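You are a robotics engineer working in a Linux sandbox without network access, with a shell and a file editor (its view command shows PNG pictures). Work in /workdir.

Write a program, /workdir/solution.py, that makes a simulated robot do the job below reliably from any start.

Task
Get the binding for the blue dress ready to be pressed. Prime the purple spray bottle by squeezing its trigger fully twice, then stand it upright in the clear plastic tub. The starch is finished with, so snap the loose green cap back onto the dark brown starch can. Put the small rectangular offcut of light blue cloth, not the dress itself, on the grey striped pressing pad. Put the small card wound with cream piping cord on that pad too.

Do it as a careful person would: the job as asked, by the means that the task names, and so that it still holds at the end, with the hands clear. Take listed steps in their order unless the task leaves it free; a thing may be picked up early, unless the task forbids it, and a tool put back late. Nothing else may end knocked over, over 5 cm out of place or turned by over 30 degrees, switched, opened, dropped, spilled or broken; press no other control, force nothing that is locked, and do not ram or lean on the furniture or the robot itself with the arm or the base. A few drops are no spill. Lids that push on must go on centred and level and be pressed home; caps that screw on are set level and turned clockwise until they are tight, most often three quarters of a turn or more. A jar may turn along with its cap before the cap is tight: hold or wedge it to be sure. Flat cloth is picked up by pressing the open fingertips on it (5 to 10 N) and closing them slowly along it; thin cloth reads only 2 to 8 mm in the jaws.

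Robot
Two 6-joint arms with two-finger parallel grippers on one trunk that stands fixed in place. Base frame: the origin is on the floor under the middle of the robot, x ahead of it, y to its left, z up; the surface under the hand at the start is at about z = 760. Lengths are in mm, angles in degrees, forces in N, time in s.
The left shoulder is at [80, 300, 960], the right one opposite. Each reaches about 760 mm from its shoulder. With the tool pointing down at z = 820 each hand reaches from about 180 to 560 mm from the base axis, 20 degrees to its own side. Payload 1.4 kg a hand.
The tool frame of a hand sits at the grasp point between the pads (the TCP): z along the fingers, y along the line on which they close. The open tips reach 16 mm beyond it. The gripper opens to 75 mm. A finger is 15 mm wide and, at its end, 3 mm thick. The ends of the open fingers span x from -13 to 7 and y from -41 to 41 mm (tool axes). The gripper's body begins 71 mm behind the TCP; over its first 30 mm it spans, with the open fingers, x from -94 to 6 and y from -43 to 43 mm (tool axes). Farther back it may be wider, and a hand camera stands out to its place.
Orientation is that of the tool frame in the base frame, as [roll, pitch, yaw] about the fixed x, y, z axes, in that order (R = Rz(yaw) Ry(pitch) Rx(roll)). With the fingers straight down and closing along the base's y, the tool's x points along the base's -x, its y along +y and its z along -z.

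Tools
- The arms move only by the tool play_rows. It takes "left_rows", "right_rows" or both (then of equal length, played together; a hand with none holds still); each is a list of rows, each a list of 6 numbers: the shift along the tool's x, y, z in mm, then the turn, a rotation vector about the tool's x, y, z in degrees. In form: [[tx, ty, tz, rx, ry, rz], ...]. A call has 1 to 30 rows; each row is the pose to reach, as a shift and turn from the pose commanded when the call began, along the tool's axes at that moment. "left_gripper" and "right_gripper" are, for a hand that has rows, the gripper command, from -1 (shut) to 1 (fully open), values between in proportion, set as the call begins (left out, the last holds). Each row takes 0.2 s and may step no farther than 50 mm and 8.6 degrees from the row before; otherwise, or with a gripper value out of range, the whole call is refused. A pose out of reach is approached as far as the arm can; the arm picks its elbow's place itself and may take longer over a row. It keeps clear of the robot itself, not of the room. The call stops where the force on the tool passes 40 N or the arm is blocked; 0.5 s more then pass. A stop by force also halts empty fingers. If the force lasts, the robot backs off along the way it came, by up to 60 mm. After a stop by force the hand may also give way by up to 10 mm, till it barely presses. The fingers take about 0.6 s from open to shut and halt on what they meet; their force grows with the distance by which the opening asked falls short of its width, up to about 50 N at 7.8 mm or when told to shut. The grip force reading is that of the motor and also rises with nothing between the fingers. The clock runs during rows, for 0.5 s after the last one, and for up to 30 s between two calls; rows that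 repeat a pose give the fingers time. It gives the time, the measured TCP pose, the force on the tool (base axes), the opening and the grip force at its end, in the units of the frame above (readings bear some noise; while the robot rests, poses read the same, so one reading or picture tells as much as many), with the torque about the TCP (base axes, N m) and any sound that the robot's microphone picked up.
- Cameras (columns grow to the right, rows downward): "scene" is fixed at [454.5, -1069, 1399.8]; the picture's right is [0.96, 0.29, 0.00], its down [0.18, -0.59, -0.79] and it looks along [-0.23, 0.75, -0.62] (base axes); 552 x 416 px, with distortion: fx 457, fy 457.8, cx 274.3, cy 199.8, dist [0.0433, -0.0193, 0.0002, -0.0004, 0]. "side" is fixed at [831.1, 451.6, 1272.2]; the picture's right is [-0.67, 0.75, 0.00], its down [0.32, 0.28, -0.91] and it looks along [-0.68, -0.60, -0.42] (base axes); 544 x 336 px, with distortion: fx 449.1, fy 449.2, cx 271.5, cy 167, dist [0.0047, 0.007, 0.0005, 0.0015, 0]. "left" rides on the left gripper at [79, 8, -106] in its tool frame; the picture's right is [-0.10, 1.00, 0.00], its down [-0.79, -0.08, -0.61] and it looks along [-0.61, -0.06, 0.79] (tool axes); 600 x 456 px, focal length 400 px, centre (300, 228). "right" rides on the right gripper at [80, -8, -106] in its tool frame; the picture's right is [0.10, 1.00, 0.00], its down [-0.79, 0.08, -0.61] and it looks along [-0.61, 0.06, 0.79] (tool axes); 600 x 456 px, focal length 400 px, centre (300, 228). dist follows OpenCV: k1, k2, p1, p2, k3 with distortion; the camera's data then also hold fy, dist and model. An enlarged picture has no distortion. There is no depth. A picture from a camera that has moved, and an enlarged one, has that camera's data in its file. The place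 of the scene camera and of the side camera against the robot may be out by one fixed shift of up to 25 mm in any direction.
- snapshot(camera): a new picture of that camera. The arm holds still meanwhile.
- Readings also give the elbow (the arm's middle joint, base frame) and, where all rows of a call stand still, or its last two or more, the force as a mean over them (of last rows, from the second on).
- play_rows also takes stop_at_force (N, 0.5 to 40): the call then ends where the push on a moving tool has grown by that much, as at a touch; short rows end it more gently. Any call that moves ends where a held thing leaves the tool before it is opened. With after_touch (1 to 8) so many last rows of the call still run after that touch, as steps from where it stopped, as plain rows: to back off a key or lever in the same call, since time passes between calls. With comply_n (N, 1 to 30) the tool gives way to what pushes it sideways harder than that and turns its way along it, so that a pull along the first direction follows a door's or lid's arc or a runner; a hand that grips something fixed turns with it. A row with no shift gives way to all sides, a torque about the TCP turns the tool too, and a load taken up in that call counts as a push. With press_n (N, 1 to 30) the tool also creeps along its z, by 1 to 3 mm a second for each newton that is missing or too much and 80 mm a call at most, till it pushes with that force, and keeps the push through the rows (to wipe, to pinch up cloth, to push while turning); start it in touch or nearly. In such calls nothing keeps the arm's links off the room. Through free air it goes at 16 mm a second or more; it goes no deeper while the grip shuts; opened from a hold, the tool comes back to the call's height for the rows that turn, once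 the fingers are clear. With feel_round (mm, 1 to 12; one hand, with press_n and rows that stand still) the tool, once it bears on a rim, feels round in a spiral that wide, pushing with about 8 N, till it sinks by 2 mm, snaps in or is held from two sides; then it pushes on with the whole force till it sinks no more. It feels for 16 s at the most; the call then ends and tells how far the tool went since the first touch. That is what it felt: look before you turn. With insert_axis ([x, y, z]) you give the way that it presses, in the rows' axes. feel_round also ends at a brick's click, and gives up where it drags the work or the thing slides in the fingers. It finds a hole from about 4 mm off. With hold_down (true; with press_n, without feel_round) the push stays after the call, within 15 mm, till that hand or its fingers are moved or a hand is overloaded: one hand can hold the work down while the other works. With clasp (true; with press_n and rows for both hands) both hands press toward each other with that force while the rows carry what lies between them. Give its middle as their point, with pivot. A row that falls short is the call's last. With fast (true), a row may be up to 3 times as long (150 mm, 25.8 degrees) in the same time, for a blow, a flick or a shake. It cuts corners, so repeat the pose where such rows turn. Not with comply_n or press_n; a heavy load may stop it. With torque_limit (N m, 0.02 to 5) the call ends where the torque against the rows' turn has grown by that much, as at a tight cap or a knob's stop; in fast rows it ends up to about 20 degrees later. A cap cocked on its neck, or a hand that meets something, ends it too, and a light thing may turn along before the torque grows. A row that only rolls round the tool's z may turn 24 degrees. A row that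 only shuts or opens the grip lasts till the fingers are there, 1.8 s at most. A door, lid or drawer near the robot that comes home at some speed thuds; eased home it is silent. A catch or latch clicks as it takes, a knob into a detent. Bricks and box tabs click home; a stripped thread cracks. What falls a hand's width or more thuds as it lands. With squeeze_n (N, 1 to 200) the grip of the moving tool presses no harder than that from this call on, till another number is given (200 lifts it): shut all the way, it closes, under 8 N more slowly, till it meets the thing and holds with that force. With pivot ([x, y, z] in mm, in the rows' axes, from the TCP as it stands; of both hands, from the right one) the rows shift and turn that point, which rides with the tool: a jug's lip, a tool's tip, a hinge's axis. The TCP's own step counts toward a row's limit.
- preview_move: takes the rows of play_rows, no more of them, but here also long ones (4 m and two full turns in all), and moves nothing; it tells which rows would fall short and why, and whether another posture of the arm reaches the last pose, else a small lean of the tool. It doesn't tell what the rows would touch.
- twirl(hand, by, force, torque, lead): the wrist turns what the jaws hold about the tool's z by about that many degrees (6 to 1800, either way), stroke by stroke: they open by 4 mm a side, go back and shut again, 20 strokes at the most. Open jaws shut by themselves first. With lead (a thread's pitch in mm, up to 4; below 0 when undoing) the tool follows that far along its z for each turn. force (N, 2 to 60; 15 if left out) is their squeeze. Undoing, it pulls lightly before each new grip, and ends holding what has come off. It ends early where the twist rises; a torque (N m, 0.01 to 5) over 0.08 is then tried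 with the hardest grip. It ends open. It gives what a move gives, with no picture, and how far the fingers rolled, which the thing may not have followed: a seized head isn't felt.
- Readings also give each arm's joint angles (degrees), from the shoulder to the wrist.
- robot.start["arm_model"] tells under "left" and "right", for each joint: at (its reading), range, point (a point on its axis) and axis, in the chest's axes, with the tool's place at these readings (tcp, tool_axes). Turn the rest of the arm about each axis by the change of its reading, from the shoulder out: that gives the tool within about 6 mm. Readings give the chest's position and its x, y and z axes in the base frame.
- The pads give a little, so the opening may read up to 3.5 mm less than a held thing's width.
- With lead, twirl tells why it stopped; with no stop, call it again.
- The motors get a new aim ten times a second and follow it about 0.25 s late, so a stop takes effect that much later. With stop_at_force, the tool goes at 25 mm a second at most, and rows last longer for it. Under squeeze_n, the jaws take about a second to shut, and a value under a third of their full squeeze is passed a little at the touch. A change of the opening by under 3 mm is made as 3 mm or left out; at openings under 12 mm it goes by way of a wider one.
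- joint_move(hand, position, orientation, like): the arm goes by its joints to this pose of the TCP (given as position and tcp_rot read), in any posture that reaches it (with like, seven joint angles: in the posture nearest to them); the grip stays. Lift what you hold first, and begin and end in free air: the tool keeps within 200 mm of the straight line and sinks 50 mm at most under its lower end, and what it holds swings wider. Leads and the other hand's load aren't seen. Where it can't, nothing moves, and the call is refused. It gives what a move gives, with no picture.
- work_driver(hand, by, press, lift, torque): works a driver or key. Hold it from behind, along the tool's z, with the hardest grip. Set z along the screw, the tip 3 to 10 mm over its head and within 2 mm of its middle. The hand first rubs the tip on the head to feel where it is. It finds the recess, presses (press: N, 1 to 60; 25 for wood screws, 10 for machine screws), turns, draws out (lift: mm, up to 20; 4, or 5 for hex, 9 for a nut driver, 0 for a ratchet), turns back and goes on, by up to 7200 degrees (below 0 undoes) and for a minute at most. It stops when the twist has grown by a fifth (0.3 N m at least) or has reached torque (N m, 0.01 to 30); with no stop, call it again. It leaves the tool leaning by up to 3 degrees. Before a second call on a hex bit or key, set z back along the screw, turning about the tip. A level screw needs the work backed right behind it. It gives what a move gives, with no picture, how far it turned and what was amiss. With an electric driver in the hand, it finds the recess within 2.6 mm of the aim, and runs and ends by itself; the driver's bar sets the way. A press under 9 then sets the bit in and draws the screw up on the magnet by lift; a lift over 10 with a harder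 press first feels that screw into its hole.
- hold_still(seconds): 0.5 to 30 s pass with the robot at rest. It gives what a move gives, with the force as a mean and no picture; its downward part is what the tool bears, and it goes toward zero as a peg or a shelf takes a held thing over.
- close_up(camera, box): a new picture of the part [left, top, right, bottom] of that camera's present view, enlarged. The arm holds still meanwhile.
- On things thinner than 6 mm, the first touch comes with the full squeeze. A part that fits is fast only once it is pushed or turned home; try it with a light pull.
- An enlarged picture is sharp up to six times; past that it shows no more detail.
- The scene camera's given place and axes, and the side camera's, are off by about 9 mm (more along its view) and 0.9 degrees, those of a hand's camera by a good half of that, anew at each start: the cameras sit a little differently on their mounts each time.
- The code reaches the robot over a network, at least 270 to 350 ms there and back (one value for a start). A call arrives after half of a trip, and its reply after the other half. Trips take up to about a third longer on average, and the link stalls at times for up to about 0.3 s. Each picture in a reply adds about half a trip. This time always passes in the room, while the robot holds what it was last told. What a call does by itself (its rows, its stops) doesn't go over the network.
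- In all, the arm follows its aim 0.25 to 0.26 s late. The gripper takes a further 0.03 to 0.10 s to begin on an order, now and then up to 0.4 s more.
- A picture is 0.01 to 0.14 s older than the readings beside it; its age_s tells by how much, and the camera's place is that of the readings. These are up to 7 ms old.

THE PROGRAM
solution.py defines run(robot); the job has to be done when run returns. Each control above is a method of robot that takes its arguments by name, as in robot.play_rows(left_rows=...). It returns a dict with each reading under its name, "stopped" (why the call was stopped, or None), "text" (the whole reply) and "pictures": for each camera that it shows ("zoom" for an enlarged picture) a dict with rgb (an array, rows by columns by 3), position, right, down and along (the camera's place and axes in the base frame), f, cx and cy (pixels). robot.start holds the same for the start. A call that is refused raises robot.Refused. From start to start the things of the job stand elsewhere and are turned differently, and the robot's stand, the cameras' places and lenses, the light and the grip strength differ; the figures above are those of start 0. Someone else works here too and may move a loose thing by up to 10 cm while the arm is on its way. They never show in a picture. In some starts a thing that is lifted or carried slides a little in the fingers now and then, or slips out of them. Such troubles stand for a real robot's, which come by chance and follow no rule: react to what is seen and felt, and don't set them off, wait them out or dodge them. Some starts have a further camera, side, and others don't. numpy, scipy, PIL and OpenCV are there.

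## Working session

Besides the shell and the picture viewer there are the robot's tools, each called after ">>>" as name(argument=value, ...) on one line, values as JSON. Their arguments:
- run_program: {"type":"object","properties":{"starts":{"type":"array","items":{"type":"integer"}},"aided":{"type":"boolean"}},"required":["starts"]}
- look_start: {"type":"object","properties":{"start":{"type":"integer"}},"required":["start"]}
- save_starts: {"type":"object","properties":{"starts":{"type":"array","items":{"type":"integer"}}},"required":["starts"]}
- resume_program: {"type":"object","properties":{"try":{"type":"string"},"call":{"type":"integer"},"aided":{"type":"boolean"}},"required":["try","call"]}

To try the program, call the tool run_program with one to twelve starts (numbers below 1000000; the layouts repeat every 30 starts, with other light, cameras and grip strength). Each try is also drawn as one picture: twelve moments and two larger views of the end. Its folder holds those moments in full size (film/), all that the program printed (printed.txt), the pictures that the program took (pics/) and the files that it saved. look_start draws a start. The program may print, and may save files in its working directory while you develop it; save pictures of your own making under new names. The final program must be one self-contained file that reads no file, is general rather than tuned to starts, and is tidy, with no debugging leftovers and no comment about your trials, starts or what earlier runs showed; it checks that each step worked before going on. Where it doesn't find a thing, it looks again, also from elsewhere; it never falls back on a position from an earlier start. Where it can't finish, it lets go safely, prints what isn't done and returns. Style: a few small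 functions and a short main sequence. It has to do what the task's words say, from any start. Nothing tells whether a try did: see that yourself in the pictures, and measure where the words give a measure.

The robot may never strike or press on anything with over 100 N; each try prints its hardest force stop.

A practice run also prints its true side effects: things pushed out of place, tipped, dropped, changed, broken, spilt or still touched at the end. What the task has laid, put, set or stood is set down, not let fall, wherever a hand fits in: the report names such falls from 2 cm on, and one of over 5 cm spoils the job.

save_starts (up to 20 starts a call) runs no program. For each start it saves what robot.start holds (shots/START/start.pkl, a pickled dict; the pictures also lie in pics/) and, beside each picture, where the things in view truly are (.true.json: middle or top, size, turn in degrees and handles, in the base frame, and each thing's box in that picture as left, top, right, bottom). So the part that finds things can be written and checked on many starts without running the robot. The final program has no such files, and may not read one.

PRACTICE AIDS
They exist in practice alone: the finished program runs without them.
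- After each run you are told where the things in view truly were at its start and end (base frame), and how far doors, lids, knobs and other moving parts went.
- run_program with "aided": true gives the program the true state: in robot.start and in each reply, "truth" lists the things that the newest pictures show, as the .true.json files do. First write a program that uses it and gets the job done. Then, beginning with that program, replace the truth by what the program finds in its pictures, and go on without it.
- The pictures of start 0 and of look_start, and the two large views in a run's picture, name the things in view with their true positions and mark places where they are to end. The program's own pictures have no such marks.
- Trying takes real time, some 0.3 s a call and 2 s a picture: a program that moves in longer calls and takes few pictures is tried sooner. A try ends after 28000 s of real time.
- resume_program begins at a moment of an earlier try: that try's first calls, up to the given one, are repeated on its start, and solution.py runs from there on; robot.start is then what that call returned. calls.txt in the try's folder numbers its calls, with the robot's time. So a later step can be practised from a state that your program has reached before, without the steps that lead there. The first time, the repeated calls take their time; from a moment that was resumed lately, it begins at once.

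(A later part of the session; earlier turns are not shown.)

```bash
cd /workdir; cp dev/solution_038.py solution.py; cat dev/src/75_find.py dev/src/78_look.py
```

```text
# ---------------------------------------------------------------- finding the things

MAP_STEP = 4
MAP = np.stack(np.meshgrid(np.arange(-140., 840, MAP_STEP), np.arange(-820., 560, MAP_STEP), [TABLE]), -1)[:, :, 0]
# What gives a thing away: the size of a patch, and colours, each at a height and a distance from its axis.
SIGNS = {
    "bottle": ((20, 20), [("purple", 8, 0), ("purple", 70, 0), ("purple", 115, 0)]),
    "can": ((12, 12), [("green", 90, 26), ("brown", 72, 26), ("brown", 10, 26), ("white", 108, 0)]),
    "cap": ((40, 40), [("green", 4, 0), ("green", 30, 0)]),
    "card": ((64, 60), [("cream", 10, 0), ("cream", 22, 0)]),
    "pad": ((360, 290), [("pale", 20, 0)]),
    "tub": ((124, 84), [("pale", 4, 0), ("pale", 45, 0)]),
}
IN_SHADOW = {"card": 12}  # the height below which a thing is too dark to show its colour
MISTAKEN_TURNS = {"bottle": 180, "card": 90}
# The share of its outline that has to lie on edges for a thing to count as found, and as still in its place.
CONVINCING = {"bottle": 0.42, "can": 0.25, "cap": 0.45, "card": 0.45, "pad": 0.3, "tub": 0.5}
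STILL_THERE = {"bottle": 0.23, "can": 0.21, "cap": 0.3, "card": 0.42, "tub": 0.33}
# How far a fit may shift and turn a thing: on the table, as one nearby camera sees it there, and in the fingers.
STANDING = np.array([30, 30, 1.5, 0.2, 0.2, 20])
NEARBY = np.array([15, 15, 3, 0.7, 0.7, 15])
HELD = np.array([1, 1, 4, 1, 1, 2])
Fit = namedtuple("Fit", "pose share")


def inset(pad, points):
    """How far inside the pad's edges these points lie."""
    return (OUTLINES["pad"].high - np.abs(apply(inverse(pad), points)))[..., :2].min(-1)


def ground(things, point):
    """The height of what a thing rests on at this place."""
    if "tub" in things and (np.abs(apply(inverse(things["tub"]), point)) < OUTLINES["tub"].high - 10)[:2].all():
        return TABLE + TUB_FLOOR
    return TABLE + PAD_HEIGHT * ("pad" in things and inset(things["pad"], point) > 0)


def grounded(things, pose):
    """That pose, set upright on what is below it."""
    return shift(z=ground(things, place(pose)) - pose[2, 3]) @ upright(pose)


def unhidden(view, others, z):
    """Where the view is not blocked by the robot or by those other things that reach above the height z."""
    blocked = ~view.free
    for name, pose in others.items():
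        if apply(pose, OUTLINES[name].points)[:, 2].max() > TABLE + z + 18:
            blocked = blocked | view.silhouette(name, pose)
    return ~grow(blocked, 2)


def evidence(views, others, colour, z, radius=0, unseen=0):
    """For each place on the table, how well the views agree (-1 to 1) that this colour shows z above it."""
    total, count = 0.5 * unseen, 0.5
    for view in views:
        towards = (place(view.pose) - MAP) * (1, 1, 0)
        away = length(towards) + 1
        pixels = view.project(MAP + z * UP + radius * towards / away[..., None])
        seen = sample(unhidden(view, others, z), pixels) * (away < 2.2 * (view.pose[2, 3] - TABLE))
        total, count = total + seen * (2 * sample(view.mask(colour), pixels) - 1), count + seen
    return total / count


def stencil(size, yaw):
    """A filter for the map that answers to a rectangle of this size with nothing like it around."""
    span = np.arange(-(n := int(length(size) / 2 / MAP_STEP) + 8), n + 1) * MAP_STEP
    beyond = (np.abs(np.dstack(np.meshgrid(span, span)) @ turn("z", yaw)[:2, :2]) - np.divide(size, 2)).max(2)
    inside, around = beyond < 0, (beyond > 4) & (beyond < 22)
    return inside / inside.sum() - around / around.sum() * (0.7 if size[0] > 30 else 0)


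def resemblance(name, pose, views):
    """How well the middles of a thing's parts show their colours."""
    total = 0
    for part, view in itertools.product(SHAPES[name], views):
        pixels = view.project(apply(pose, (part.points + part.points.mean(0)) / 2))
        total += (sample(view.mask(part.colour), pixels) * sample(view.free, pixels)).mean()
    return total


def across_stripes(point, views):
    """The heading across the pad's stripes around this point, which is along its length."""
    span = np.arange(-120, 121, 2)
    grid, total = point + box(span, span, [PAD_HEIGHT]).reshape(len(span), -1, 3), 0
    for view in views:
        pixels = view.project(grid)
        seen = grow(sample(grow((view.mask("pale") > 0.5) & view.free, -4), pixels) > 0.99, -3)
        slope_x, slope_y = np.gradient(blur(sample(view.tints[..., 2], pixels), 1))
        total += ((slope_x + 1j * slope_y)[seen] ** 2).sum()
    return np.angle(total, deg=True) / 2


def guesses(name, views, others):
    """The poses in which the thing most likely stands."""
    size, signs = SIGNS[name]
    unseen = -1 if name in TALL else 0
    agreed = sum(evidence(views, others, *sign, unseen) for sign in signs) / len(signs) - unseen
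    yaws = range(0, 180 if size[0] != size[1] else 1, 6)
    scores = np.array([cv2.filter2D(agreed, -1, stencil(size, yaw), borderType=cv2.BORDER_CONSTANT) for yaw in yaws])
    if name == "pad":
        lengthwise = across_stripes(MAP.reshape(-1, 3)[scores.max(0).argmax()], views)
        scores[np.abs(wrap(np.array(yaws) - lengthwise, 180)) > 30] = -9
    if name == "tub" and "pad" in others:
        scores[:, inset(others["pad"], MAP) > 0] = -9
    for _ in range(3):
        k, row, column = np.unravel_index(scores.argmax(), scores.shape)
        pose = shift(*MAP[row, column, :2], ground(others, MAP[row, column])) @ turn("z", yaws[k])
        scores[:, length(MAP - MAP[row, column]) < 40] = -9
        if name == "bottle":
            pose = max((pose @ turn("z", yaw) for yaw in range(0, 360, 10)), key=lambda p: resemblance(name, p, views))
        yield pose
        if name in MISTAKEN_TURNS:
            yield pose @ turn("z", MISTAKEN_TURNS[name])


def outline(view, name, pose, others):
    """For each part, its colour, the points of its outline that should show, and the outward directions there."""
    eye = place(view.pose)
    for part in SHAPES[name]:
        corners = apply(pose, part.points)
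        if part.colour is None or apply(inverse(view.pose), corners)[:, 2].min() < 25:
            continue
        corners = corners[cv2.convexHull(np.float32(view.project(corners)), returnPoints=False)[:, 0]]
        sides = np.roll(corners, -1, 0) - corners
        seen = view.project(corners + sides) - view.project(corners)
        way = np.r_[0, np.cumsum(length(seen))]
        marks = np.interp(np.arange(0, way[-1] - 0.1, max(5, way[-1] / 120)), way, np.arange(len(way)))
        k = marks.astype(int)
        points = corners[k] + sides[k] * (marks - k)[:, None]
        outward = seen[k, ::-1] * (1, -1) / length(seen[k])[:, None]
        shows = (sample(view.free, view.project(points)[:, None] + outward[:, None] * [[-5], [0], [5]]) > 0.99).all(1)
        shows &= points[:, 2] > pose[2, 3] + IN_SHADOW.get(name, -math.inf)
        points, outward = points[shows], outward[shows]
        beyond = points + 2.5 * outward @ view.pose[:3, :2].T
        shows = np.ones(len(points), bool)
        for thing, at in {**others, name: pose}.items():
            origin, ends = apply(inverse(at), eye), apply(inverse(at), beyond)
            if np.isfinite(OUTLINES[thing].entry(origin, ends)).any():
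                for piece in set(SHAPES[thing]) - {part}:
                    shows &= piece.entry(origin, ends) > (1e9 if piece.colour == part.colour else 0.995)
        if shows.any():
            yield part.colour, points[shows], outward[shows]


def edge_offsets(view, colour, pixels, outward, search):
    """How far outward from each pixel the colour ends; not a number where no such edge is near."""
    steps = np.arange(-search - 3, search + 4)
    lines = pixels[:, None] + outward[:, None] * steps[:, None]
    mask, rgb, free = (sample(image, lines) for image in (view.mask(colour), view.rgb, view.free))
    drop = (mask[:, :-6] + mask[:, 1:-5] - mask[:, 5:-1] - mask[:, 6:]) / 2 * free[:, :-6] * free[:, 6:]
    slope = length(rgb[:, 2:] - rgb[:, :-2])
    k = (drop * np.sqrt(slope[:, 2:-2]) * (1 - 0.4 * np.abs(steps[3:-3]) / search)).argmax(1)
    rows = np.arange(len(k))
    before, at, after = (slope[rows, k + j] for j in (1, 2, 3))
    fine = np.clip((after - before) / np.maximum(4 * at - 2 * before - 2 * after, 1), -0.7, 0.7)
    return np.where(drop[rows, k] > 0.35, k - search + fine, np.nan)


class Edges:
    """The edges that the views show near a thing's outline, search being the distance to look within."""

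    def __init__(self, name, pose, views, others, search):
        self.found, self.count = [], 0
        for view in views:
            # The unit of distance in this picture: close by, the shapes' own errors show as more than a pixel.
            unit = math.hypot(0.8, 0.6 * view.focal / length(middle(name, pose) - place(view.pose)))
            for colour, points, outward in outline(view, name, pose, others):
                pixels = view.project(points)
                offsets = edge_offsets(view, colour, pixels, outward, round(search * unit))
                goals, seen = pixels + outward * offsets[:, None], np.isfinite(offsets)
                self.count += len(points)
                if seen.any():
                    self.found.append((view, apply(inverse(pose), points[seen]), outward[seen] / unit, goals[seen]))

    def misses(self, pose):
        return np.concatenate([[], *(((view.project(apply(pose, points)) - goals) * outward).sum(1)
                                     for view, points, outward, goals in self.found)])


def fit(name, pose, views, others, freedoms=STANDING, searches=(20, 12, 6, 4)):
    """Draw a thing's outline onto the edges in the views. Gives its pose and the share of the outline that agrees."""
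    start, pivot, change = pose, shift(*middle(name, pose)), np.zeros(6)
    spin = np.r_[0, 0, 0, pose[:3, 2]] * (name in ROUND)

    def posed(change):
        row = change * freedoms
        return pivot @ from_row(row - spin * (spin @ row)) @ inverse(pivot) @ start

    for search in searches:
        edges = Edges(name, pose, views, others, search)
        for tolerance in (search, search / 2, search / 4):
            miss = edges.misses(posed(change))
            slopes = np.array([edges.misses(posed(change + 1e-3 * step)) - miss for step in np.eye(6)]) / 1e-3
            weighted = slopes / (1 + (miss / tolerance) ** 2) / max(10, len(miss) / 20)
            change -= np.linalg.solve(weighted @ slopes.T + np.eye(6), weighted @ miss + change)
        pose = posed(change)
    return Fit(pose, (np.abs(edges.misses(pose)) < 2.5).sum() / (edges.count + 20))


def best(fits):
    """The fit that agrees best; of two that are nearly as good, the earlier one."""
    return max(enumerate(fits), key=lambda item: item[1].share * 0.96 ** item[0])[1]


def find(name, views, others, last=None):
    """The thing's pose, or None if the views do not show it. last is where it was before."""
    def fit_level(start):
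        pose, share = fit(name, start, views, others)
        return Fit(shift(z=start[2, 3] - pose[2, 3]) @ upright(pose), share)

    pose, share = best(map(fit_level, [*([] if last is None else [last]), *guesses(name, views, others)]))
    if last is not None and name != "bottle":
        twist = to_row(inverse(pose) @ last)[5]
        pose = pose @ turn("z", twist if name in ROUND else twist - wrap(twist, 180))
    return pose if share > CONVINCING[name] else None


def find_offcut(views, others):
    """Points that cover the offcut: the light blue patch that is small and seen all round. None if there is none."""
    on_pad = inset(others["pad"], MAP) > 0
    tall = {name: pose for name, pose in others.items() if name in TALL}
    blue = np.where(on_pad, *(evidence(views, tall, "blue", z) for z in (PAD_HEIGHT + 2, 2)))
    count, labels = cv2.connectedComponents(np.uint8(grow(grow(blue > 0.2, -1), 1)))
    patches = [labels == k for k in range(1, count) if 2500 < (labels == k).sum() * MAP_STEP ** 2 < 24000]
    patches = [patch for patch in patches if (blue[grow(patch, 4) & ~grow(patch, 2)] < -0.2).mean() > 0.8]
    return (MAP + on_pad[..., None] * PAD_HEIGHT * UP)[max(patches, key=np.sum)] if patches else None


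# ---------------------------------------------------------------- looking

def view_of(room, arm, target, distance, wrist=None, unlike=()):
    """Move the arm's camera over the target; a list with the view from there, empty if there is no such place."""
    joints = outlook(room, arm, target, distance, wrist, [place(view.pose) for view in unlike])
    if joints is None:
        return []
    if arm.opening > 5 and room.clearance(arm, arm.joints, 0) > 15:
        arm.set_grip(0, 10)
    try:
        room.park(room.other(arm))
        room.travel(arm, joints)
    except Trouble:
        return []
    return [View(room, arm)]


def spot(room, name, views):
    """Search the views for a thing and note where it is; False if they do not show it."""
    if name == "offcut":
        found = find_offcut(views, room.poses)
        room.offcut = room.offcut if found is None else found
    else:
        found = find(name, views, room.besides(name), room.poses.get(name))
        room.poses.update({} if found is None else {name: found})
    return found is not None


def whereabouts(room, name):
    return room.offcut.mean(0) if name == "offcut" else middle(name, room.poses[name])


def look_closer(room, target, distance, views, count):
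    """Views of the target unlike those that there are, by the nearest free hand that can get one."""
    new = []
    for arm in sorted((arm for arm in room.arms if not arm.load), key=lambda arm: length(target - arm.base)):
        while len(new) < count and (view := view_of(room, arm, target, distance, unlike=[*views, *new])):
            new += view
    return new


def locate(room, name, around=None):
    """Look for a thing where it was last, then in wider and wider circles. Gives the views."""
    around = whereabouts(room, name) if around is None else around
    floor, views = room.floor, []
    room.floor = max(floor, TABLE + (OUTLINES[name].high[2] if name in OUTLINES else 0))
    try:
        for radius, angle in [(0, 0), (0, 0), *itertools.product((150, 300), (90, 270, 0, 180))]:
            target = around + apply(turn("z", heading(around) + angle), (radius, 0, 0))
            views += look_closer(room, target, 330 if name in ROUND else 420, views, 1 if radius else 2)
            if views and spot(room, name, views):
                return views
    finally:
        room.floor = floor
    raise Trouble(f"the {name} was not found")


def middle_of_work(views):
    """Roughly where the purple bottle stands, or straight ahead if no view shows it."""
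    found = [view.on_level(np.argwhere(grow((view.mask("purple") > 0.5) & view.free, -4))[:, ::-1], TABLE + 60)
             for view in views]
    found = np.vstack(found)
    found = found[length(found[:, :2]) < 700]
    return turn("z", np.clip(heading(np.median(found, axis=0)), -40, 10) if len(found) > 50 else 0)


def near_edge(pad):
    """A frame just inside the pad's near edge, which lies along that of the table; its x points across the pad."""
    ends = [pad @ turn("z", yaw) @ shift(30 - OUTLINES["pad"].high[0]) for yaw in (0, 180)]
    return min(ends, key=lambda end: length(place(end)[:2]))


def survey(room):
    """Look the table over with both hands, learn the arms' errors from that, and find every thing."""
    views = [View(room, arm, room.robot.start["pictures"][arm.name]) for arm in room.arms]
    tours = ([(25, -20, -50), (15, 20, 50), (-15, 20, -40), (-25, 0, 0), (-5, -20, 40), (5, 0, 0)],
             [(10, 20, 50), (0, -20, -50), (-30, -20, 40), (-42, 0, 0), (-20, 20, -40), (-10, 0, 0)])
    for arm, tour in zip(room.arms, tours):
        for angle, *wrist in tour:
            target = apply(middle_of_work(views) @ turn("z", angle), (470, 0, TABLE))
            views += view_of(room, arm, target, 400, wrist)
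        arm.cast = balance([view for view in views if view.arm is arm])
    for view in views:
        view.masks.clear()
    calibrate(room.arms, views)
    for name in (*SIGNS, "offcut"):
        if not spot(room, name, views):
            locate(room, name, apply(middle_of_work(views), (470, 0, TABLE)))
    room.floor, room.desk = TABLE, near_edge(room.poses["pad"])


def glance(room, arm, name, views=None, strictness=1.0):
    """The thing's pose as this hand now sees it, errors of the arm included; None if it is no longer there."""
    known, views = room.poses[name], views or [View(room, arm)]
    pose, share = best(fit(name, known, views, room.besides(name), NEARBY, searches)
                       for searches in ((7, 5, 4), (18, 12, 7, 4)))
    before, after, twist = middle(name, known), middle(name, pose), to_row(pose @ inverse(known))[5]
    if share < strictness * STILL_THERE[name] or length(after - before) > 16 or abs(twist) > 12:
        return None
    room.poses[name] = shift(*after[:2]) @ turn("z", twist) @ shift(*-before[:2]) @ known
    return pose
```

```bash
cd /workdir; cat dev/src/10_geom.py dev/src/20_shapes.py dev/src/99_main.py; cat dev/x_dbg.py dev/x_res.py dev/mkres.py
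```

```text
"""Get the binding ready to be pressed: prime and stow the spray bottle, cap the starch can,
and put the offcut and the card of cord on the pressing pad.

Lengths are in mm, angles in degrees, poses are 4 x 4 matrices in the base frame.
"""
import contextlib
import itertools
import math
from collections import namedtuple

import cv2
import numpy as np
from scipy.optimize import least_squares
from scipy.spatial import ConvexHull
from scipy.spatial.distance import cdist
from scipy.spatial.transform import Rotation

TABLE = 760.0
UP = np.array([0.0, 0.0, 1.0])


class Trouble(Exception):
    """A step did not work out; the text says why."""


class Blocked(Trouble):
    """There is no room for a hand round a thing."""


# ---------------------------------------------------------------- geometry

def turn(axis, angle):
    c, s = math.cos(math.radians(angle)), math.sin(math.radians(angle))
    i, j = {"x": (1, 2), "y": (2, 0), "z": (0, 1)}[axis]
    pose = np.eye(4)
    pose[i, i], pose[i, j], pose[j, i], pose[j, j] = c, -s, s, c
    return pose


def shift(x=0.0, y=0.0, z=0.0):
    pose = np.eye(4)
    pose[:3, 3] = x, y, z
    return pose


def from_row(row):
    pose = shift(*row[:3])
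    pose[:3, :3] = cv2.Rodrigues(np.radians(np.asarray(row[3:], float)))[0]
    return pose


def to_row(pose):
    return np.r_[pose[:3, 3], Rotation.from_matrix(pose[:3, :3]).as_rotvec(degrees=True)]


def inverse(pose):
    return np.linalg.inv(pose)


def apply(pose, points):
    return np.asarray(points, float) @ pose[:3, :3].T + pose[:3, 3]


def place(pose):
    return pose[:3, 3]


def heading(vector):
    return math.degrees(math.atan2(vector[1], vector[0]))


def upright(pose):
    return shift(*place(pose)) @ turn("z", heading(pose[:, 0]))


def length(vector):
    return np.linalg.norm(vector, axis=-1)


def wrap(angle, period=360):
    return (angle + period / 2) % period - period / 2


def between(start, end, step=12.0, angle=4.0):
    """Poses along the straight way from start to end, the end included."""
    row = to_row(inverse(start) @ end)
    count = max(1, math.ceil(max(length(row[:3]) / step, length(row[3:]) / angle)))
    return [start @ from_row(row * k / count) for k in range(1, count + 1)]


# ---------------------------------------------------------------- shapes of the things

def rings(*levels):
    """Points on level ellipses, each given as (height, radius) or (height, radius x, radius y)."""
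    a = np.linspace(0, 2 * np.pi, 20, endpoint=False)
    return np.vstack([np.c_[r[0] * np.cos(a), r[-1] * np.sin(a), z + 0 * a] for z, *r in levels])


def slab(outline, width, radius=1.0):
    """Points on an outline in x and z that is given a width in y and then padded all round by the radius."""
    ways = np.array([way for way in itertools.product((-1, 0, 1), repeat=3) if any(way)])
    return np.vstack([(x, side * width / 2, z) + radius * way / length(way)
                      for x, z in outline for side in (-1, 1) for way in ways if way[1] * side >= 0])


def box(xs, ys, zs):
    return np.array(list(itertools.product(xs, ys, zs)), float)


def rounded(z, half_x, half_y, radius):
    """Points on a level rectangle with round corners."""
    a = np.radians([corner + k for corner in (0, 90, 180, 270) for k in (1, 30, 60, 89)])
    return np.c_[np.sign(np.cos(a)) * (half_x - radius) + radius * np.cos(a),
                 np.sign(np.sin(a)) * (half_y - radius) + radius * np.sin(a), z + 0 * a]


def spheres(points, radius):
    points = np.atleast_2d(points)
    return np.c_[points, np.full(len(points), float(radius))]


class Part:
    """A convex piece of one colour."""

    def __init__(self, colour, points):
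        hull = ConvexHull(points)
        self.colour, self.points = colour, points[hull.vertices]
        self.planes = np.unique(hull.equations.round(4), axis=0)
        self.low, self.high = points.min(0), points.max(0)

    def gap(self, balls):
        """The least distance to these spheres; below zero where they cut into the part."""
        points, radii = balls[:, :3], balls[:, 3]
        rough = length(np.maximum(0, np.maximum(self.low - points, points - self.high))) - radii
        near = rough < 40
        if not near.any():
            return 40.0
        exact = (points[near] @ self.planes[:, :3].T + self.planes[:, 3]).max(1) - radii[near]
        return float(np.where(rough[near] > -radii[near], np.maximum(exact, rough[near]), exact).min())

    def entry(self, eye, points):
        """At what share of the way from the eye to each point a line of sight enters the part; infinite if never."""
        outside = self.planes[:, :3] @ eye + self.planes[:, 3] + 0.3
        nearing = (eye - points) @ self.planes[:, :3].T + 1e-9
        enter = np.where(nearing > 0, outside / nearing, 0).max(1)
        leave = np.where(nearing < 0, outside / nearing, np.inf).min(1)
        return np.where(enter < leave, enter, np.inf)


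# Each thing's origin is the middle of its foot. The bottle's nozzle points along its -x.
SHAPES = {
    "bottle": [Part("purple", rings((0, 28.4, 20.9), (5, 32.2, 23.8), (58, 32.2, 23.8), (75, 27.2, 20.8), (116, 13.4))),
               Part("purple", rings((116, 13.4), (140, 13.4))),
               Part("orange", rings((140, 16.2), (158, 16.2))),
               Part("orange", rings((158, 10.6), (169, 10.6))),
               Part("white", slab([(-41, 182.4), (-41, 199.4), (22, 196.8), (19.4, 168.6), (-8, 172.5)], 18.8, 2.4)),
               Part("white", slab([(22, 196.8), (30.2, 189), (37, 163.7), (35, 160.6), (19.4, 168.6)], 18.8, 2.4)),
               Part("orange", box((-57, -43), (-7.6, 7.6), (184, 199))),
               Part("orange", slab([(-40, 176), (-31.5, 176), (-40, 152), (-45.5, 152)], 11.7)),
               Part("orange", slab([(-45.5, 152), (-40, 152), (-39, 134.2), (-42.5, 134.2)], 11.7))],
    "can": [Part("brown", rings((0, 25.7), (82, 25.7))),
            Part("green", rings((82, 25.7), (96.5, 25.7))),
            Part(None, rings((96.5, 25.7), (107.5, 20))),
            Part("bright", rings((108, 20.5), (113, 7))),
            Part(None, rings((113, 7), (125, 5))),
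            Part("bright", rings((125, 5.5), (136, 5.5)))],
    "cap": [Part("green", rings((0, 22.5), (34, 22.5)))],
    "card": [Part("cream", np.vstack([box((-35, 35), (-24, 24), (14, 16)), box((-29, 29), (-30, 30), (11, 19)),
                                      box((-29, 29), (-20, 20), (3, 27)), box((-29, 29), (-7, 7), (0, 30))]))],
    "tub": [Part("pale", np.vstack([rounded(0, 58, 38, 10), rounded(50, 65, 45, 13)]))],
    "pad": [Part("pale", box((-180, 180), (-145, 145), (0, 21)))],
}
OUTLINES = {name: Part(None, box(*zip(np.min([p.low for p in parts], 0), np.max([p.high for p in parts], 0))))
            for name, parts in SHAPES.items()}
SKINS = {name: spheres(np.vstack([(p.points + np.roll(p.points, k, 0)) / 2 for p in parts for k in (0, 20)]), 0)
         for name, parts in SHAPES.items()}
PAD_HEIGHT, TUB_FLOOR, CAP_SEAT = 21.0, 4.0, 106.0
ROUND, TALL = ("can", "cap"), ("bottle", "can")
SAG_ROOM = {"bottle": 22, "cap": 15, "card": 0}  # kept free below a carried thing, as it may sink in the fingers
WEIGHTS = {"bottle": 3.0, "cap": 0.1, "card": 0.3}
CROSSBAR = Part(None, box((-60, 185), (-425, 425), (835, 895)))


def middle(name, pose):
    return apply(pose, (0, 0, OUTLINES[name].high[2] / 2))


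# ---------------------------------------------------------------- the job

def primed(room):
    return room.squeezes >= 2


def stowed(room):
    return ground(room.poses, place(room.poses["bottle"])) == TABLE + TUB_FLOOR and "bottle" not in room.fallen


def capped(room):
    return room.snapped and room.poses["cap"][2, 3] > TABLE + CAP_SEAT - 15


def offcut_on_pad(room):
    return (inset(room.poses["pad"], room.offcut) > 0).mean() > 0.97 and "offcut" not in room.fallen


def card_on_pad(room):
    return inset(room.poses["pad"], place(room.poses["card"])) > 40 and "card" not in room.fallen


# Each step: what it is for, how it is done, how it is checked, and the things to look at for that.
STEPS = [("priming the spray bottle", prime_bottle, primed, ["bottle"]),
         ("standing the spray bottle in the tub", stow_bottle, stowed, ["bottle", "tub"]),
         ("capping the starch can", cap_can, capped, ["cap"]),
         ("putting the offcut on the pad", lay_offcut, offcut_on_pad, ["offcut", "pad"]),
         ("putting the card of cord on the pad", lay_card, card_on_pad, ["card", "pad"])]


def put_back(room, arm):
    """Set the load down where it came from, or on bare table near there."""
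    for goal in [arm.origin, *itertools.islice(free_places(room, arm.load, place(arm.origin), (50, 100)), 6)]:
        with contextlib.suppress(Trouble):
            if arm.load:
                carry(room, arm, shift(z=16) @ goal)
                set_down(room, arm, goal, arm.grasp.opening)


def free_hands(room):
    for arm in room.arms:
        with contextlib.suppress(Trouble, room.robot.Refused):
            if arm.load in SHAPES:
                put_back(room, arm)
            if arm.load or room.clearance(arm, arm.joints) < 15:
                let_go(room, arm, min(FULL_OPENING, arm.opening + 25) if arm.load else arm.opening)


def look_again(room, names):
    views = locate(room, names[0])
    for name in names[1:]:
        if not spot(room, name, views):
            locate(room, name)


def achieve(room, step, done, names):
    """Try a step until the pictures show that it has worked; False if it never does."""
    for attempt in range(5):
        try:
            if attempt:
                look_again(room, names)
            if not done(room):
                step(room)
                look_again(room, names)
            if done(room):
                return True
        except (Trouble, room.robot.Refused) as trouble:
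            print(f"Trouble: {trouble}.")
            free_hands(room)
    return False


def run(robot):
    room = Room(robot)
    try:
        survey(room)
        undone = [title for title, *step in STEPS if not achieve(room, *step)]
    except (Trouble, robot.Refused) as trouble:
        print(f"Trouble: {trouble}.")
        undone = [title for title, *_ in STEPS]
    for arm in room.arms:
        room.park(arm)
    print(f"Not done: {'; '.join(undone)}." if undone else "All done.")
def lean(pose):
    """The angle between a pose's z axis and the vertical."""
    return math.degrees(math.acos(np.clip(pose[2, 2], -1, 1)))


import pickle,traceback,time,functools
np.set_printoptions(precision=1,suppress=True,linewidth=190)
LOG=[];VIEWS=[];ROOM=[];TRUE={}
def say(*a): print(f"{max(x.reply['clock'] for x in ROOM[0].arms):.0f}" if ROOM else '',*a,file=open('log.txt','a'))
def pp(P): return f"{place(P)} y{heading(P[:,0]):.0f} l{lean(P):.1f}"
def note(r):
    for t in r.get('truth',[]):
        if 'centre' in t: TRUE[t['name']]=t
def zoom(room,X,half=130):
    p=room.robot.start['pictures']['scene']; s=apply(inverse(camera_pose(p)),X); u=np.array([p['cx'],p['cy']])+p['f']*s[:2]/s[2]; h=p['f']*half/s[2]
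    note(room.robot.close_up(camera='scene',box=[int(v) for v in np.clip(np.r_[u-h,u+h],0,[551,415]*2)]))
def hook(owner,name,after):
    f=owner[name] if isinstance(owner,dict) else getattr(owner,name)
    @functools.wraps(f)
    def g(*a,**k):
        try: r=f(*a,**k)
        except Trouble as e:
            if not hasattr(e,'said'): e.said=1; say('TROUBLE in',name,e)
            raise
        after(r,*a,**k); return r
    owner.__setitem__(name,g) if isinstance(owner,dict) else setattr(owner,name,g)
G=globals()
def _play(r,self,commands,o):
    LOG.append(dict(hand=self.name,cmd=self.command,known=self.command_known,q=self.motors,tool=self.tool,o=o,r={k:v for k,v in self.reply.items() if k!='truth'}))
    if not r: say('  stop',self.name,self.reply['stopped'][:110])
    for l in self.reply['text'].split('\n'):
        if not l.startswith(('clock','left_','right_','chest','stopped')) and l.strip() and 'joints allow' not in l and 'stops so far' not in l: say('  ',l[:120])
hook(Arm,'call',_play); hook(Room,'__init__',lambda r,self,robot:ROOM.append(self))
hook(View,'__init__',lambda r,self,room,arm,picture=None:VIEWS.append(dict(hand=arm.name,pose=self.pose,joints=self.joints,tool=arm.tool,cast=arm.cast,free=np.packbits(self.free),png=cv2.imencode('.png',self.rgb)[1],poses=dict(room.poses),offcut=room.offcut,load=arm.load,hold=arm.hold,opening=arm.opening)))
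LAST={}
hook(G,'best',lambda r,*a,**k:LAST.update(fit=r))
hook(G,'glance',lambda r,room,arm,name,view=None,**k:say(f'v{len(VIEWS)-1} glance',arm.name,name,r is not None,*((pp(LAST['fit'][0]),round(LAST['fit'][1],2)) if name!='offcut' else ())))
hook(G,'spot',lambda r,room,name,views,*a:say(f'v{len(VIEWS)-1} spot',name,len(views),r,round(LAST['fit'][1],2),'' if not r else pp(room.poses[name]) if name!='offcut' else f'{room.offcut.mean(0)} {len(room.offcut)*16}'))
hook(G,'check_hold',lambda r,room,arm,look=None:say(f'v{len(VIEWS)-1} hold',arm.load,arm.opening,place(arm.hold),pp(room.poses[arm.load]),round(LAST['fit'][1],2) if look else ''))
hook(G,'plan_move',lambda r,room,name,*a,**k:say('plan',name,r[0].name,'tilt',round(180-lean(r[2]@r[1].tool)),r[0].reach(room.poses[name]@r[1].tool).round(),pp(r[2])))
hook(Arm,'set_grip',lambda r,self,opening,squeeze=200:(opening==0 and r>1) and say('  grip',r,self.reading('grip_force')))
hook(Arm,'press',lambda r,self,f,j=None:f and say('  press',f,'' if j is None else place(self.tool)-place(self.frames(j)[-1]),self.reading('contact_force'),self.opening))
for n in ('carry','set_down','reach_for','pick_up','locate'): hook(G,n,lambda *a,**k:None)
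hook(G,'plan_pinch',lambda r,room:say('pinch',r[0].name,pp(r[1]),pp(r[2])))
hook(G,'achieve',lambda r,room,step,*a:say('##',step.__name__,r))
_pc=press_cap
def press_cap(arm,seat):
    if TRUE:
        View(ROOM[0],arm); R=turn('z',-heading(arm.tool[:,0]))[:3,:3]
        say('TRUE cap-seat',R@(np.array(TRUE['starch can cap']['centre'])-TRUE['starch can']['centre']-(0,0,61)),'belief',R@(place(arm.tool@arm.hold)-place(seat)),'hold',R@(place(arm.tool@arm.hold)-place(arm.tool@inverse(arm.grasp.tool))),{k:v for k,v in TRUE['starch can cap'].items() if k not in('name','centre','size','yaw','box')})
    return _pc(arm,seat)
_survey=survey
def survey(room):
    c=CAL.get(round(float(room.robot.start['pictures']['scene']['position'][0]),1))
    if c:
        for a,e in zip(room.arms,c['arms']): a.offsets,a.mount,a.footing,a.cast=map(np.array,e)
        room.poses={k:np.array(p) for k,p in c['poses'].items()}; room.offcut=np.array(c['offcut']); room.floor=TABLE; room.desk=near_edge(room.poses['pad'])
    else:
        _survey(room)
        pickle.dump({round(float(room.robot.start['pictures']['scene']['position'][0]),1):dict(arms=[[x.round(6).tolist() for x in (a.offsets,a.mount,a.footing,a.cast)] for a in room.arms],poses={k:p.round(6).tolist() for k,p in room.poses.items()},offcut=room.offcut.tolist())},open('survey.pkl','wb'))
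_run=G.get('run')
def run(robot):
< truncated lines 333-343 >
..., [572.0, -376.0, 781.0], [576.0, -376.0, 781.0], [580.0, -376.0, 781.0], [520.0, -372.0, 781.0], [524.0, -372.0, 781.0], [528.0, -372.0, 781.0], [532.0, -372.0, 781.0], [536.0, -372.0, 781.0], [540.0, -372.0, 781.0], [544.0, -372.0, 781.0], [548.0, -372.0, 781.0], [552.0, -372.0, 781.0], [556.0, -372.0, 781.0], [560.0, -372.0, 781.0], [564.0, -372.0, 781.0], [568.0, -372.0, 781.0], [572.0, -372.0, 781.0], [576.0, -372.0, 781.0], [580.0, -372.0, 781.0], [472.0, -368.0, 781.0], [476.0, -368.0, 781.0], [480.0, -368.0, 781.0], [484.0, -368.0, 781.0], [488.0, -368.0, 781.0], [492.0, -368.0, 781.0], [496.0, -368.0, 781.0], [500.0, -368.0, 781.0], [504.0, -368.0, 781.0], [508.0, -368.0, 781.0], [512.0, -368.0, 781.0], [516.0, -368.0, 781.0], [520.0, -368.0, 781.0], [524.0, -368.0, 781.0], [528.0, -368.0, 781.0], [532.0, -368.0, 781.0], [536.0, -368.0, 781.0], [540.0, -368.0, 781.0], [544.0, -368.0, 781.0], [548.0, -368.0, 781.0], [552.0, -368.0, 781.0], [556.0, -368.0, 781.0], [560.0, -368.0, 781.0], [564.0, -368.0, 781.0], [568.0, -368.0, 781.0], [572.0, -368.0, 781.0], [576.0, -368.0, 781.0], [580.0, -368.0, 781.0], [464.0, -364.0, 781.0], [468.0, -364.0, 781.0], [472.0, -364.0, 781.0], [476.0, -364.0, 781.0], [480.0, -364.0, 781.0], [484.0, -364.0, 781.0], [488.0, -364.0, 781.0], [492.0, -364.0, 781.0], [496.0, -364.0, 781.0], [500.0, -364.0, 781.0], [504.0, -364.0, 781.0], [508.0, -364.0, 781.0], [512.0, -364.0, 781.0], [516.0, -364.0, 781.0], [520.0, -364.0, 781.0], [524.0, -364.0, 781.0], [528.0, -364.0, 781.0], [532.0, -364.0, 781.0], [536.0, -364.0, 781.0], [540.0, -364.0, 781.0], [544.0, -364.0, 781.0], [548.0, -364.0, 781.0], [552.0, -364.0, 781.0], [556.0, -364.0, 781.0], [560.0, -364.0, 781.0], [564.0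, -364.0, 781.0], [568.0, -364.0, 781.0], [572.0, -364.0, 781.0], [576.0, -364.0, 781.0], [580.0, -364.0, 781.0], [460.0, -360.0, 781.0], [464.0, -360.0, 781.0], [468.0, -360.0, 781.0], [472.0, -360.0, 781.0], [476.0, -360.0, 781.0], [480.0, -360.0, 781.0], [484.0, -360.0, 781.0], [488.0, -360.0, 781.0], [492.0, -360.0, 781.0], [496.0, -360.0, 781.0], [500.0, -360.0, 781.0], [504.0, -360.0, 781.0], [508.0, -360.0, 781.0], [512.0, -360.0, 781.0], [516.0, -360.0, 781.0], [520.0, -360.0, 781.0], [524.0, -360.0, 781.0], [528.0, -360.0, 781.0], [532.0, -360.0, 781.0], [536.0, -360.0, 781.0], [540.0, -360.0, 781.0], [544.0, -360.0, 781.0], [548.0, -360.0, 781.0], [552.0, -360.0, 781.0], [556.0, -360.0, 781.0], [560.0, -360.0, 781.0], [564.0, -360.0, 781.0], [568.0, -360.0, 781.0], [572.0, -360.0, 781.0], [576.0, -360.0, 781.0], [580.0, -360.0, 781.0], [460.0, -356.0, 781.0], [464.0, -356.0, 781.0], [468.0, -356.0, 781.0], [472.0, -356.0, 781.0], [476.0, -356.0, 781.0], [480.0, -356.0, 781.0], [484.0, -356.0, 781.0], [488.0, -356.0, 781.0], [492.0, -356.0, 781.0], [496.0, -356.0, 781.0], [500.0, -356.0, 781.0], [504.0, -356.0, 781.0], [508.0, -356.0, 781.0], [512.0, -356.0, 781.0], [516.0, -356.0, 781.0], [520.0, -356.0, 781.0], [524.0, -356.0, 781.0], [528.0, -356.0, 781.0], [532.0, -356.0, 781.0], [536.0, -356.0, 781.0], [540.0, -356.0, 781.0], [544.0, -356.0, 781.0], [548.0, -356.0, 781.0], [552.0, -356.0, 781.0], [556.0, -356.0, 781.0], [560.0, -356.0, 781.0], [564.0, -356.0, 781.0], [568.0, -356.0, 781.0], [572.0, -356.0, 781.0], [576.0, -356.0, 781.0], [580.0, -356.0, 781.0], [452.0, -352.0, 781.0], [456.0, -352.0, 781.0], [460.0, -352.0, 781.0], [464.0, -352.0, 781.0], [468.0, -352.0, 781.0], [472.0, -352.0, 781.0], [476.0, -352.0, 781.0], [480.0, -352.0, 781.0], [484.0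, -352.0, 781.0], [488.0, -352.0, 781.0], [492.0, -352.0, 781.0], [496.0, -352.0, 781.0], [500.0, -352.0, 781.0], [504.0, -352.0, 781.0], [508.0, -352.0, 781.0], [512.0, -352.0, 781.0], [516.0, -352.0, 781.0], [520.0, -352.0, 781.0], [524.0, -352.0, 781.0], [528.0, -352.0, 781.0], [532.0, -352.0, 781.0], [536.0, -352.0, 781.0], [540.0, -352.0, 781.0], [544.0, -352.0, 781.0], [548.0, -352.0, 781.0], [552.0, -352.0, 781.0], [556.0, -352.0, 781.0], [560.0, -352.0, 781.0], [564.0, -352.0, 781.0], [568.0, -352.0, 781.0], [572.0, -352.0, 781.0], [576.0, -352.0, 781.0], [580.0, -352.0, 781.0], [448.0, -348.0, 781.0], [452.0, -348.0, 781.0], [456.0, -348.0, 781.0], [460.0, -348.0, 781.0], [464.0, -348.0, 781.0], [468.0, -348.0, 781.0], [472.0, -348.0, 781.0], [476.0, -348.0, 781.0], [480.0, -348.0, 781.0], [484.0, -348.0, 781.0], [488.0, -348.0, 781.0], [492.0, -348.0, 781.0], [496.0, -348.0, 781.0], [500.0, -348.0, 781.0], [504.0, -348.0, 781.0], [508.0, -348.0, 781.0], [512.0, -348.0, 781.0], [516.0, -348.0, 781.0], [520.0, -348.0, 781.0], [524.0, -348.0, 781.0], [528.0, -348.0, 781.0], [532.0, -348.0, 781.0], [536.0, -348.0, 781.0], [540.0, -348.0, 781.0], [544.0, -348.0, 781.0], [548.0, -348.0, 781.0], [552.0, -348.0, 781.0], [556.0, -348.0, 781.0], [560.0, -348.0, 781.0], [564.0, -348.0, 781.0], [568.0, -348.0, 781.0], [572.0, -348.0, 781.0], [576.0, -348.0, 781.0], [580.0, -348.0, 781.0], [444.0, -344.0, 781.0], [448.0, -344.0, 781.0], [452.0, -344.0, 781.0], [456.0, -344.0, 781.0], [460.0, -344.0, 781.0], [464.0, -344.0, 781.0], [468.0, -344.0, 781.0], [472.0, -344.0, 781.0], [476.0, -344.0, 781.0], [480.0, -344.0, 781.0], [484.0, -344.0, 781.0], [488.0, -344.0, 781.0], [492.0, -344.0, 781.0], [496.0, -344.0, 781.0], [500.0, -344.0, 781.0], [504.0, -344.0, 781.0], [508.0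, -344.0, 781.0], [512.0, -344.0, 781.0], [516.0, -344.0, 781.0], [520.0, -344.0, 781.0], [524.0, -344.0, 781.0], [528.0, -344.0, 781.0], [532.0, -344.0, 781.0], [536.0, -344.0, 781.0], [540.0, -344.0, 781.0], [544.0, -344.0, 781.0], [548.0, -344.0, 781.0], [552.0, -344.0, 781.0], [556.0, -344.0, 781.0], [560.0, -344.0, 781.0], [564.0, -344.0, 781.0], [568.0, -344.0, 781.0], [572.0, -344.0, 781.0], [576.0, -344.0, 781.0], [580.0, -344.0, 781.0], [440.0, -340.0, 781.0], [444.0, -340.0, 781.0], [448.0, -340.0, 781.0], [452.0, -340.0, 781.0], [456.0, -340.0, 781.0], [460.0, -340.0, 781.0], [464.0, -340.0, 781.0], [468.0, -340.0, 781.0], [472.0, -340.0, 781.0], [476.0, -340.0, 781.0], [480.0, -340.0, 781.0], [484.0, -340.0, 781.0], [488.0, -340.0, 781.0], [492.0, -340.0, 781.0], [496.0, -340.0, 781.0], [500.0, -340.0, 781.0], [504.0, -340.0, 781.0], [508.0, -340.0, 781.0], [512.0, -340.0, 781.0], [516.0, -340.0, 781.0], [520.0, -340.0, 781.0], [524.0, -340.0, 781.0], [528.0, -340.0, 781.0], [532.0, -340.0, 781.0], [536.0, -340.0, 781.0], [540.0, -340.0, 781.0], [544.0, -340.0, 781.0], [548.0, -340.0, 781.0], [552.0, -340.0, 781.0], [556.0, -340.0, 781.0], [560.0, -340.0, 781.0], [564.0, -340.0, 781.0], [568.0, -340.0, 781.0], [572.0, -340.0, 781.0], [576.0, -340.0, 781.0], [580.0, -340.0, 781.0], [444.0, -336.0, 781.0], [448.0, -336.0, 781.0], [452.0, -336.0, 781.0], [456.0, -336.0, 781.0], [460.0, -336.0, 781.0], [464.0, -336.0, 781.0], [468.0, -336.0, 781.0], [472.0, -336.0, 781.0], [476.0, -336.0, 781.0], [480.0, -336.0, 781.0], [484.0, -336.0, 781.0], [488.0, -336.0, 781.0], [492.0, -336.0, 781.0], [496.0, -336.0, 781.0], [500.0, -336.0, 781.0], [504.0, -336.0, 781.0], [508.0, -336.0, 781.0], [512.0, -336.0, 781.0], [516.0, -336.0, 781.0], [520.0, -336.0, 781.0], [524.0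, -336.0, 781.0], [528.0, -336.0, 781.0], [532.0, -336.0, 781.0], [536.0, -336.0, 781.0], [540.0, -336.0, 781.0], [544.0, -336.0, 781.0], [548.0, -336.0, 781.0], [552.0, -336.0, 781.0], [556.0, -336.0, 781.0], [560.0, -336.0, 781.0], [564.0, -336.0, 781.0], [568.0, -336.0, 781.0], [572.0, -336.0, 781.0], [576.0, -336.0, 781.0], [580.0, -336.0, 781.0], [444.0, -332.0, 781.0], [448.0, -332.0, 781.0], [452.0, -332.0, 781.0], [456.0, -332.0, 781.0], [460.0, -332.0, 781.0], [464.0, -332.0, 781.0], [468.0, -332.0, 781.0], [472.0, -332.0, 781.0], [476.0, -332.0, 781.0], [480.0, -332.0, 781.0], [484.0, -332.0, 781.0], [488.0, -332.0, 781.0], [492.0, -332.0, 781.0], [496.0, -332.0, 781.0], [500.0, -332.0, 781.0], [504.0, -332.0, 781.0], [508.0, -332.0, 781.0], [512.0, -332.0, 781.0], [516.0, -332.0, 781.0], [520.0, -332.0, 781.0], [524.0, -332.0, 781.0], [528.0, -332.0, 781.0], [532.0, -332.0, 781.0], [536.0, -332.0, 781.0], [540.0, -332.0, 781.0], [544.0, -332.0, 781.0], [548.0, -332.0, 781.0], [552.0, -332.0, 781.0], [556.0, -332.0, 781.0], [560.0, -332.0, 781.0], [564.0, -332.0, 781.0], [568.0, -332.0, 781.0], [572.0, -332.0, 781.0], [576.0, -332.0, 781.0], [580.0, -332.0, 781.0], [448.0, -328.0, 781.0], [452.0, -328.0, 781.0], [456.0, -328.0, 781.0], [460.0, -328.0, 781.0], [464.0, -328.0, 781.0], [468.0, -328.0, 781.0], [472.0, -328.0, 781.0], [476.0, -328.0, 781.0], [480.0, -328.0, 781.0], [484.0, -328.0, 781.0], [488.0, -328.0, 781.0], [492.0, -328.0, 781.0], [496.0, -328.0, 781.0], [500.0, -328.0, 781.0], [504.0, -328.0, 781.0], [508.0, -328.0, 781.0], [512.0, -328.0, 781.0], [516.0, -328.0, 781.0], [520.0, -328.0, 781.0], [524.0, -328.0, 781.0], [528.0, -328.0, 781.0], [532.0, -328.0, 781.0], [536.0, -328.0, 781.0], [540.0, -328.0, 781.0], [544.0, -328.0, 781.0], [548.0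, -328.0, 781.0], [552.0, -328.0, 781.0], [556.0, -328.0, 781.0], [560.0, -328.0, 781.0], [564.0, -328.0, 781.0], [568.0, -328.0, 781.0], [572.0, -328.0, 781.0], [576.0, -328.0, 781.0], [580.0, -328.0, 781.0], [448.0, -324.0, 781.0], [452.0, -324.0, 781.0], [456.0, -324.0, 781.0], [460.0, -324.0, 781.0], [464.0, -324.0, 781.0], [468.0, -324.0, 781.0], [472.0, -324.0, 781.0], [476.0, -324.0, 781.0], [480.0, -324.0, 781.0], [484.0, -324.0, 781.0], [488.0, -324.0, 781.0], [492.0, -324.0, 781.0], [496.0, -324.0, 781.0], [500.0, -324.0, 781.0], [504.0, -324.0, 781.0], [508.0, -324.0, 781.0], [512.0, -324.0, 781.0], [516.0, -324.0, 781.0], [520.0, -324.0, 781.0], [524.0, -324.0, 781.0], [528.0, -324.0, 781.0], [532.0, -324.0, 781.0], [536.0, -324.0, 781.0], [540.0, -324.0, 781.0], [544.0, -324.0, 781.0], [548.0, -324.0, 781.0], [552.0, -324.0, 781.0], [556.0, -324.0, 781.0], [560.0, -324.0, 781.0], [564.0, -324.0, 781.0], [568.0, -324.0, 781.0], [572.0, -324.0, 781.0], [576.0, -324.0, 781.0], [452.0, -320.0, 781.0], [456.0, -320.0, 781.0], [460.0, -320.0, 781.0], [464.0, -320.0, 781.0], [468.0, -320.0, 781.0], [472.0, -320.0, 781.0], [476.0, -320.0, 781.0], [480.0, -320.0, 781.0], [484.0, -320.0, 781.0], [488.0, -320.0, 781.0], [492.0, -320.0, 781.0], [496.0, -320.0, 781.0], [500.0, -320.0, 781.0], [504.0, -320.0, 781.0], [508.0, -320.0, 781.0], [512.0, -320.0, 781.0], [516.0, -320.0, 781.0], [520.0, -320.0, 781.0], [524.0, -320.0, 781.0], [528.0, -320.0, 781.0], [532.0, -320.0, 781.0], [536.0, -320.0, 781.0], [540.0, -320.0, 781.0], [544.0, -320.0, 781.0], [548.0, -320.0, 781.0], [552.0, -320.0, 781.0], [556.0, -320.0, 781.0], [560.0, -320.0, 781.0], [564.0, -320.0, 781.0], [568.0, -320.0, 781.0], [572.0, -320.0, 781.0], [576.0, -320.0, 781.0], [456.0, -316.0, 781.0], [460.0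, -316.0, 781.0], [464.0, -316.0, 781.0], [468.0, -316.0, 781.0], [472.0, -316.0, 781.0], [476.0, -316.0, 781.0], [480.0, -316.0, 781.0], [484.0, -316.0, 781.0], [488.0, -316.0, 781.0], [492.0, -316.0, 781.0], [496.0, -316.0, 781.0], [500.0, -316.0, 781.0], [504.0, -316.0, 781.0], [508.0, -316.0, 781.0], [512.0, -316.0, 781.0], [516.0, -316.0, 781.0], [520.0, -316.0, 781.0], [524.0, -316.0, 781.0], [528.0, -316.0, 781.0], [532.0, -316.0, 781.0], [536.0, -316.0, 781.0], [540.0, -316.0, 781.0], [544.0, -316.0, 781.0], [548.0, -316.0, 781.0], [552.0, -316.0, 781.0], [556.0, -316.0, 781.0], [560.0, -316.0, 781.0], [564.0, -316.0, 781.0], [568.0, -316.0, 781.0], [572.0, -316.0, 781.0], [576.0, -316.0, 781.0], [456.0, -312.0, 781.0], [460.0, -312.0, 781.0], [464.0, -312.0, 781.0], [468.0, -312.0, 781.0], [472.0, -312.0, 781.0], [476.0, -312.0, 781.0], [480.0, -312.0, 781.0], [484.0, -312.0, 781.0], [488.0, -312.0, 781.0], [492.0, -312.0, 781.0], [496.0, -312.0, 781.0], [500.0, -312.0, 781.0], [504.0, -312.0, 781.0], [508.0, -312.0, 781.0], [512.0, -312.0, 781.0], [516.0, -312.0, 781.0], [520.0, -312.0, 781.0], [524.0, -312.0, 781.0], [528.0, -312.0, 781.0], [532.0, -312.0, 781.0], [536.0, -312.0, 781.0], [540.0, -312.0, 781.0], [544.0, -312.0, 781.0], [548.0, -312.0, 781.0], [552.0, -312.0, 781.0], [556.0, -312.0, 781.0], [560.0, -312.0, 781.0], [564.0, -312.0, 781.0], [568.0, -312.0, 781.0], [572.0, -312.0, 781.0], [460.0, -308.0, 781.0], [464.0, -308.0, 781.0], [476.0, -308.0, 781.0], [480.0, -308.0, 781.0], [484.0, -308.0, 781.0], [488.0, -308.0, 781.0], [492.0, -308.0, 781.0], [496.0, -308.0, 781.0], [500.0, -308.0, 781.0], [504.0, -308.0, 781.0], [508.0, -308.0, 781.0], [512.0, -308.0, 781.0], [516.0, -308.0, 781.0], [520.0, -308.0, 781.0], [524.0, -308.0, 781.0], [528.0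, -308.0, 781.0], [532.0, -308.0, 781.0], [536.0, -308.0, 781.0], [540.0, -308.0, 781.0], [544.0, -308.0, 781.0], [548.0, -308.0, 781.0], [552.0, -308.0, 781.0], [556.0, -308.0, 781.0], [560.0, -308.0, 781.0], [564.0, -308.0, 781.0], [568.0, -308.0, 781.0], [572.0, -308.0, 781.0], [484.0, -304.0, 781.0], [488.0, -304.0, 781.0], [492.0, -304.0, 781.0], [496.0, -304.0, 781.0], [500.0, -304.0, 781.0], [504.0, -304.0, 781.0], [508.0, -304.0, 781.0], [512.0, -304.0, 781.0], [516.0, -304.0, 781.0], [520.0, -304.0, 781.0], [524.0, -304.0, 781.0], [528.0, -304.0, 781.0], [532.0, -304.0, 781.0], [536.0, -304.0, 781.0], [540.0, -304.0, 781.0], [544.0, -304.0, 781.0], [548.0, -304.0, 781.0], [552.0, -304.0, 781.0], [556.0, -304.0, 781.0], [560.0, -304.0, 781.0], [564.0, -304.0, 781.0], [568.0, -304.0, 781.0], [572.0, -304.0, 781.0], [500.0, -300.0, 781.0], [504.0, -300.0, 781.0], [508.0, -300.0, 781.0], [512.0, -300.0, 781.0], [516.0, -300.0, 781.0], [520.0, -300.0, 781.0], [524.0, -300.0, 781.0], [528.0, -300.0, 781.0], [540.0, -300.0, 781.0], [544.0, -300.0, 781.0], [548.0, -300.0, 781.0], [552.0, -300.0, 781.0], [556.0, -300.0, 781.0], [560.0, -300.0, 781.0], [564.0, -300.0, 781.0], [568.0, -300.0, 781.0], [544.0, -296.0, 781.0], [548.0, -296.0, 781.0], [552.0, -296.0, 781.0], [556.0, -296.0, 781.0], [560.0, -296.0, 781.0], [564.0, -296.0, 781.0]]}
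_init=Arm.__init__
def _i(self,robot,name):
    s=robot.start
    s.setdefault('arm_model',{}).setdefault(name,{'at':s[name+'_joint angles']})
    s.setdefault('pictures',{}).setdefault(name,dict(position=[0,0,0],right=[1,0,0],down=[0,1,0],along=[0,0,1]))
    _init(self,robot,name)
Arm.__init__=_i
def survey(room):
    c=ST
    for a,e in zip(room.arms,c['arms']): a.offsets,a.mount,a.footing,a.cast=map(np.array,e)
    room.poses={k:np.array(p) for k,p in c['poses'].items()}; room.offcut=np.array(c['offcut']); room.floor=TABLE; room.desk=near_edge(room.poses['pad'])
def trial(room):
    locate(room,'card')
    print(achieve(room,*STEPS[-1][1:]))
    for arm in room.arms: room.park(arm)
import sys,pickle,numpy as np
run,k=sys.argv[1],int(sys.argv[2])
c=list(pickle.load(open(f'/workdir/runs/{run}/survey.pkl','rb')).values())[0]
d=pickle.load(open(f'/workdir/runs/{run}/views.pkl','rb'))[k]
c['poses']={n:p.round(6).tolist() for n,p in d['poses'].items()}; c['offcut']=d['offcut'].tolist()
rest=open('x_res.py').read().split('\n',1)[1]
open('x_res.py','w').write('ST='+repr(c)+'\n'+rest)
```

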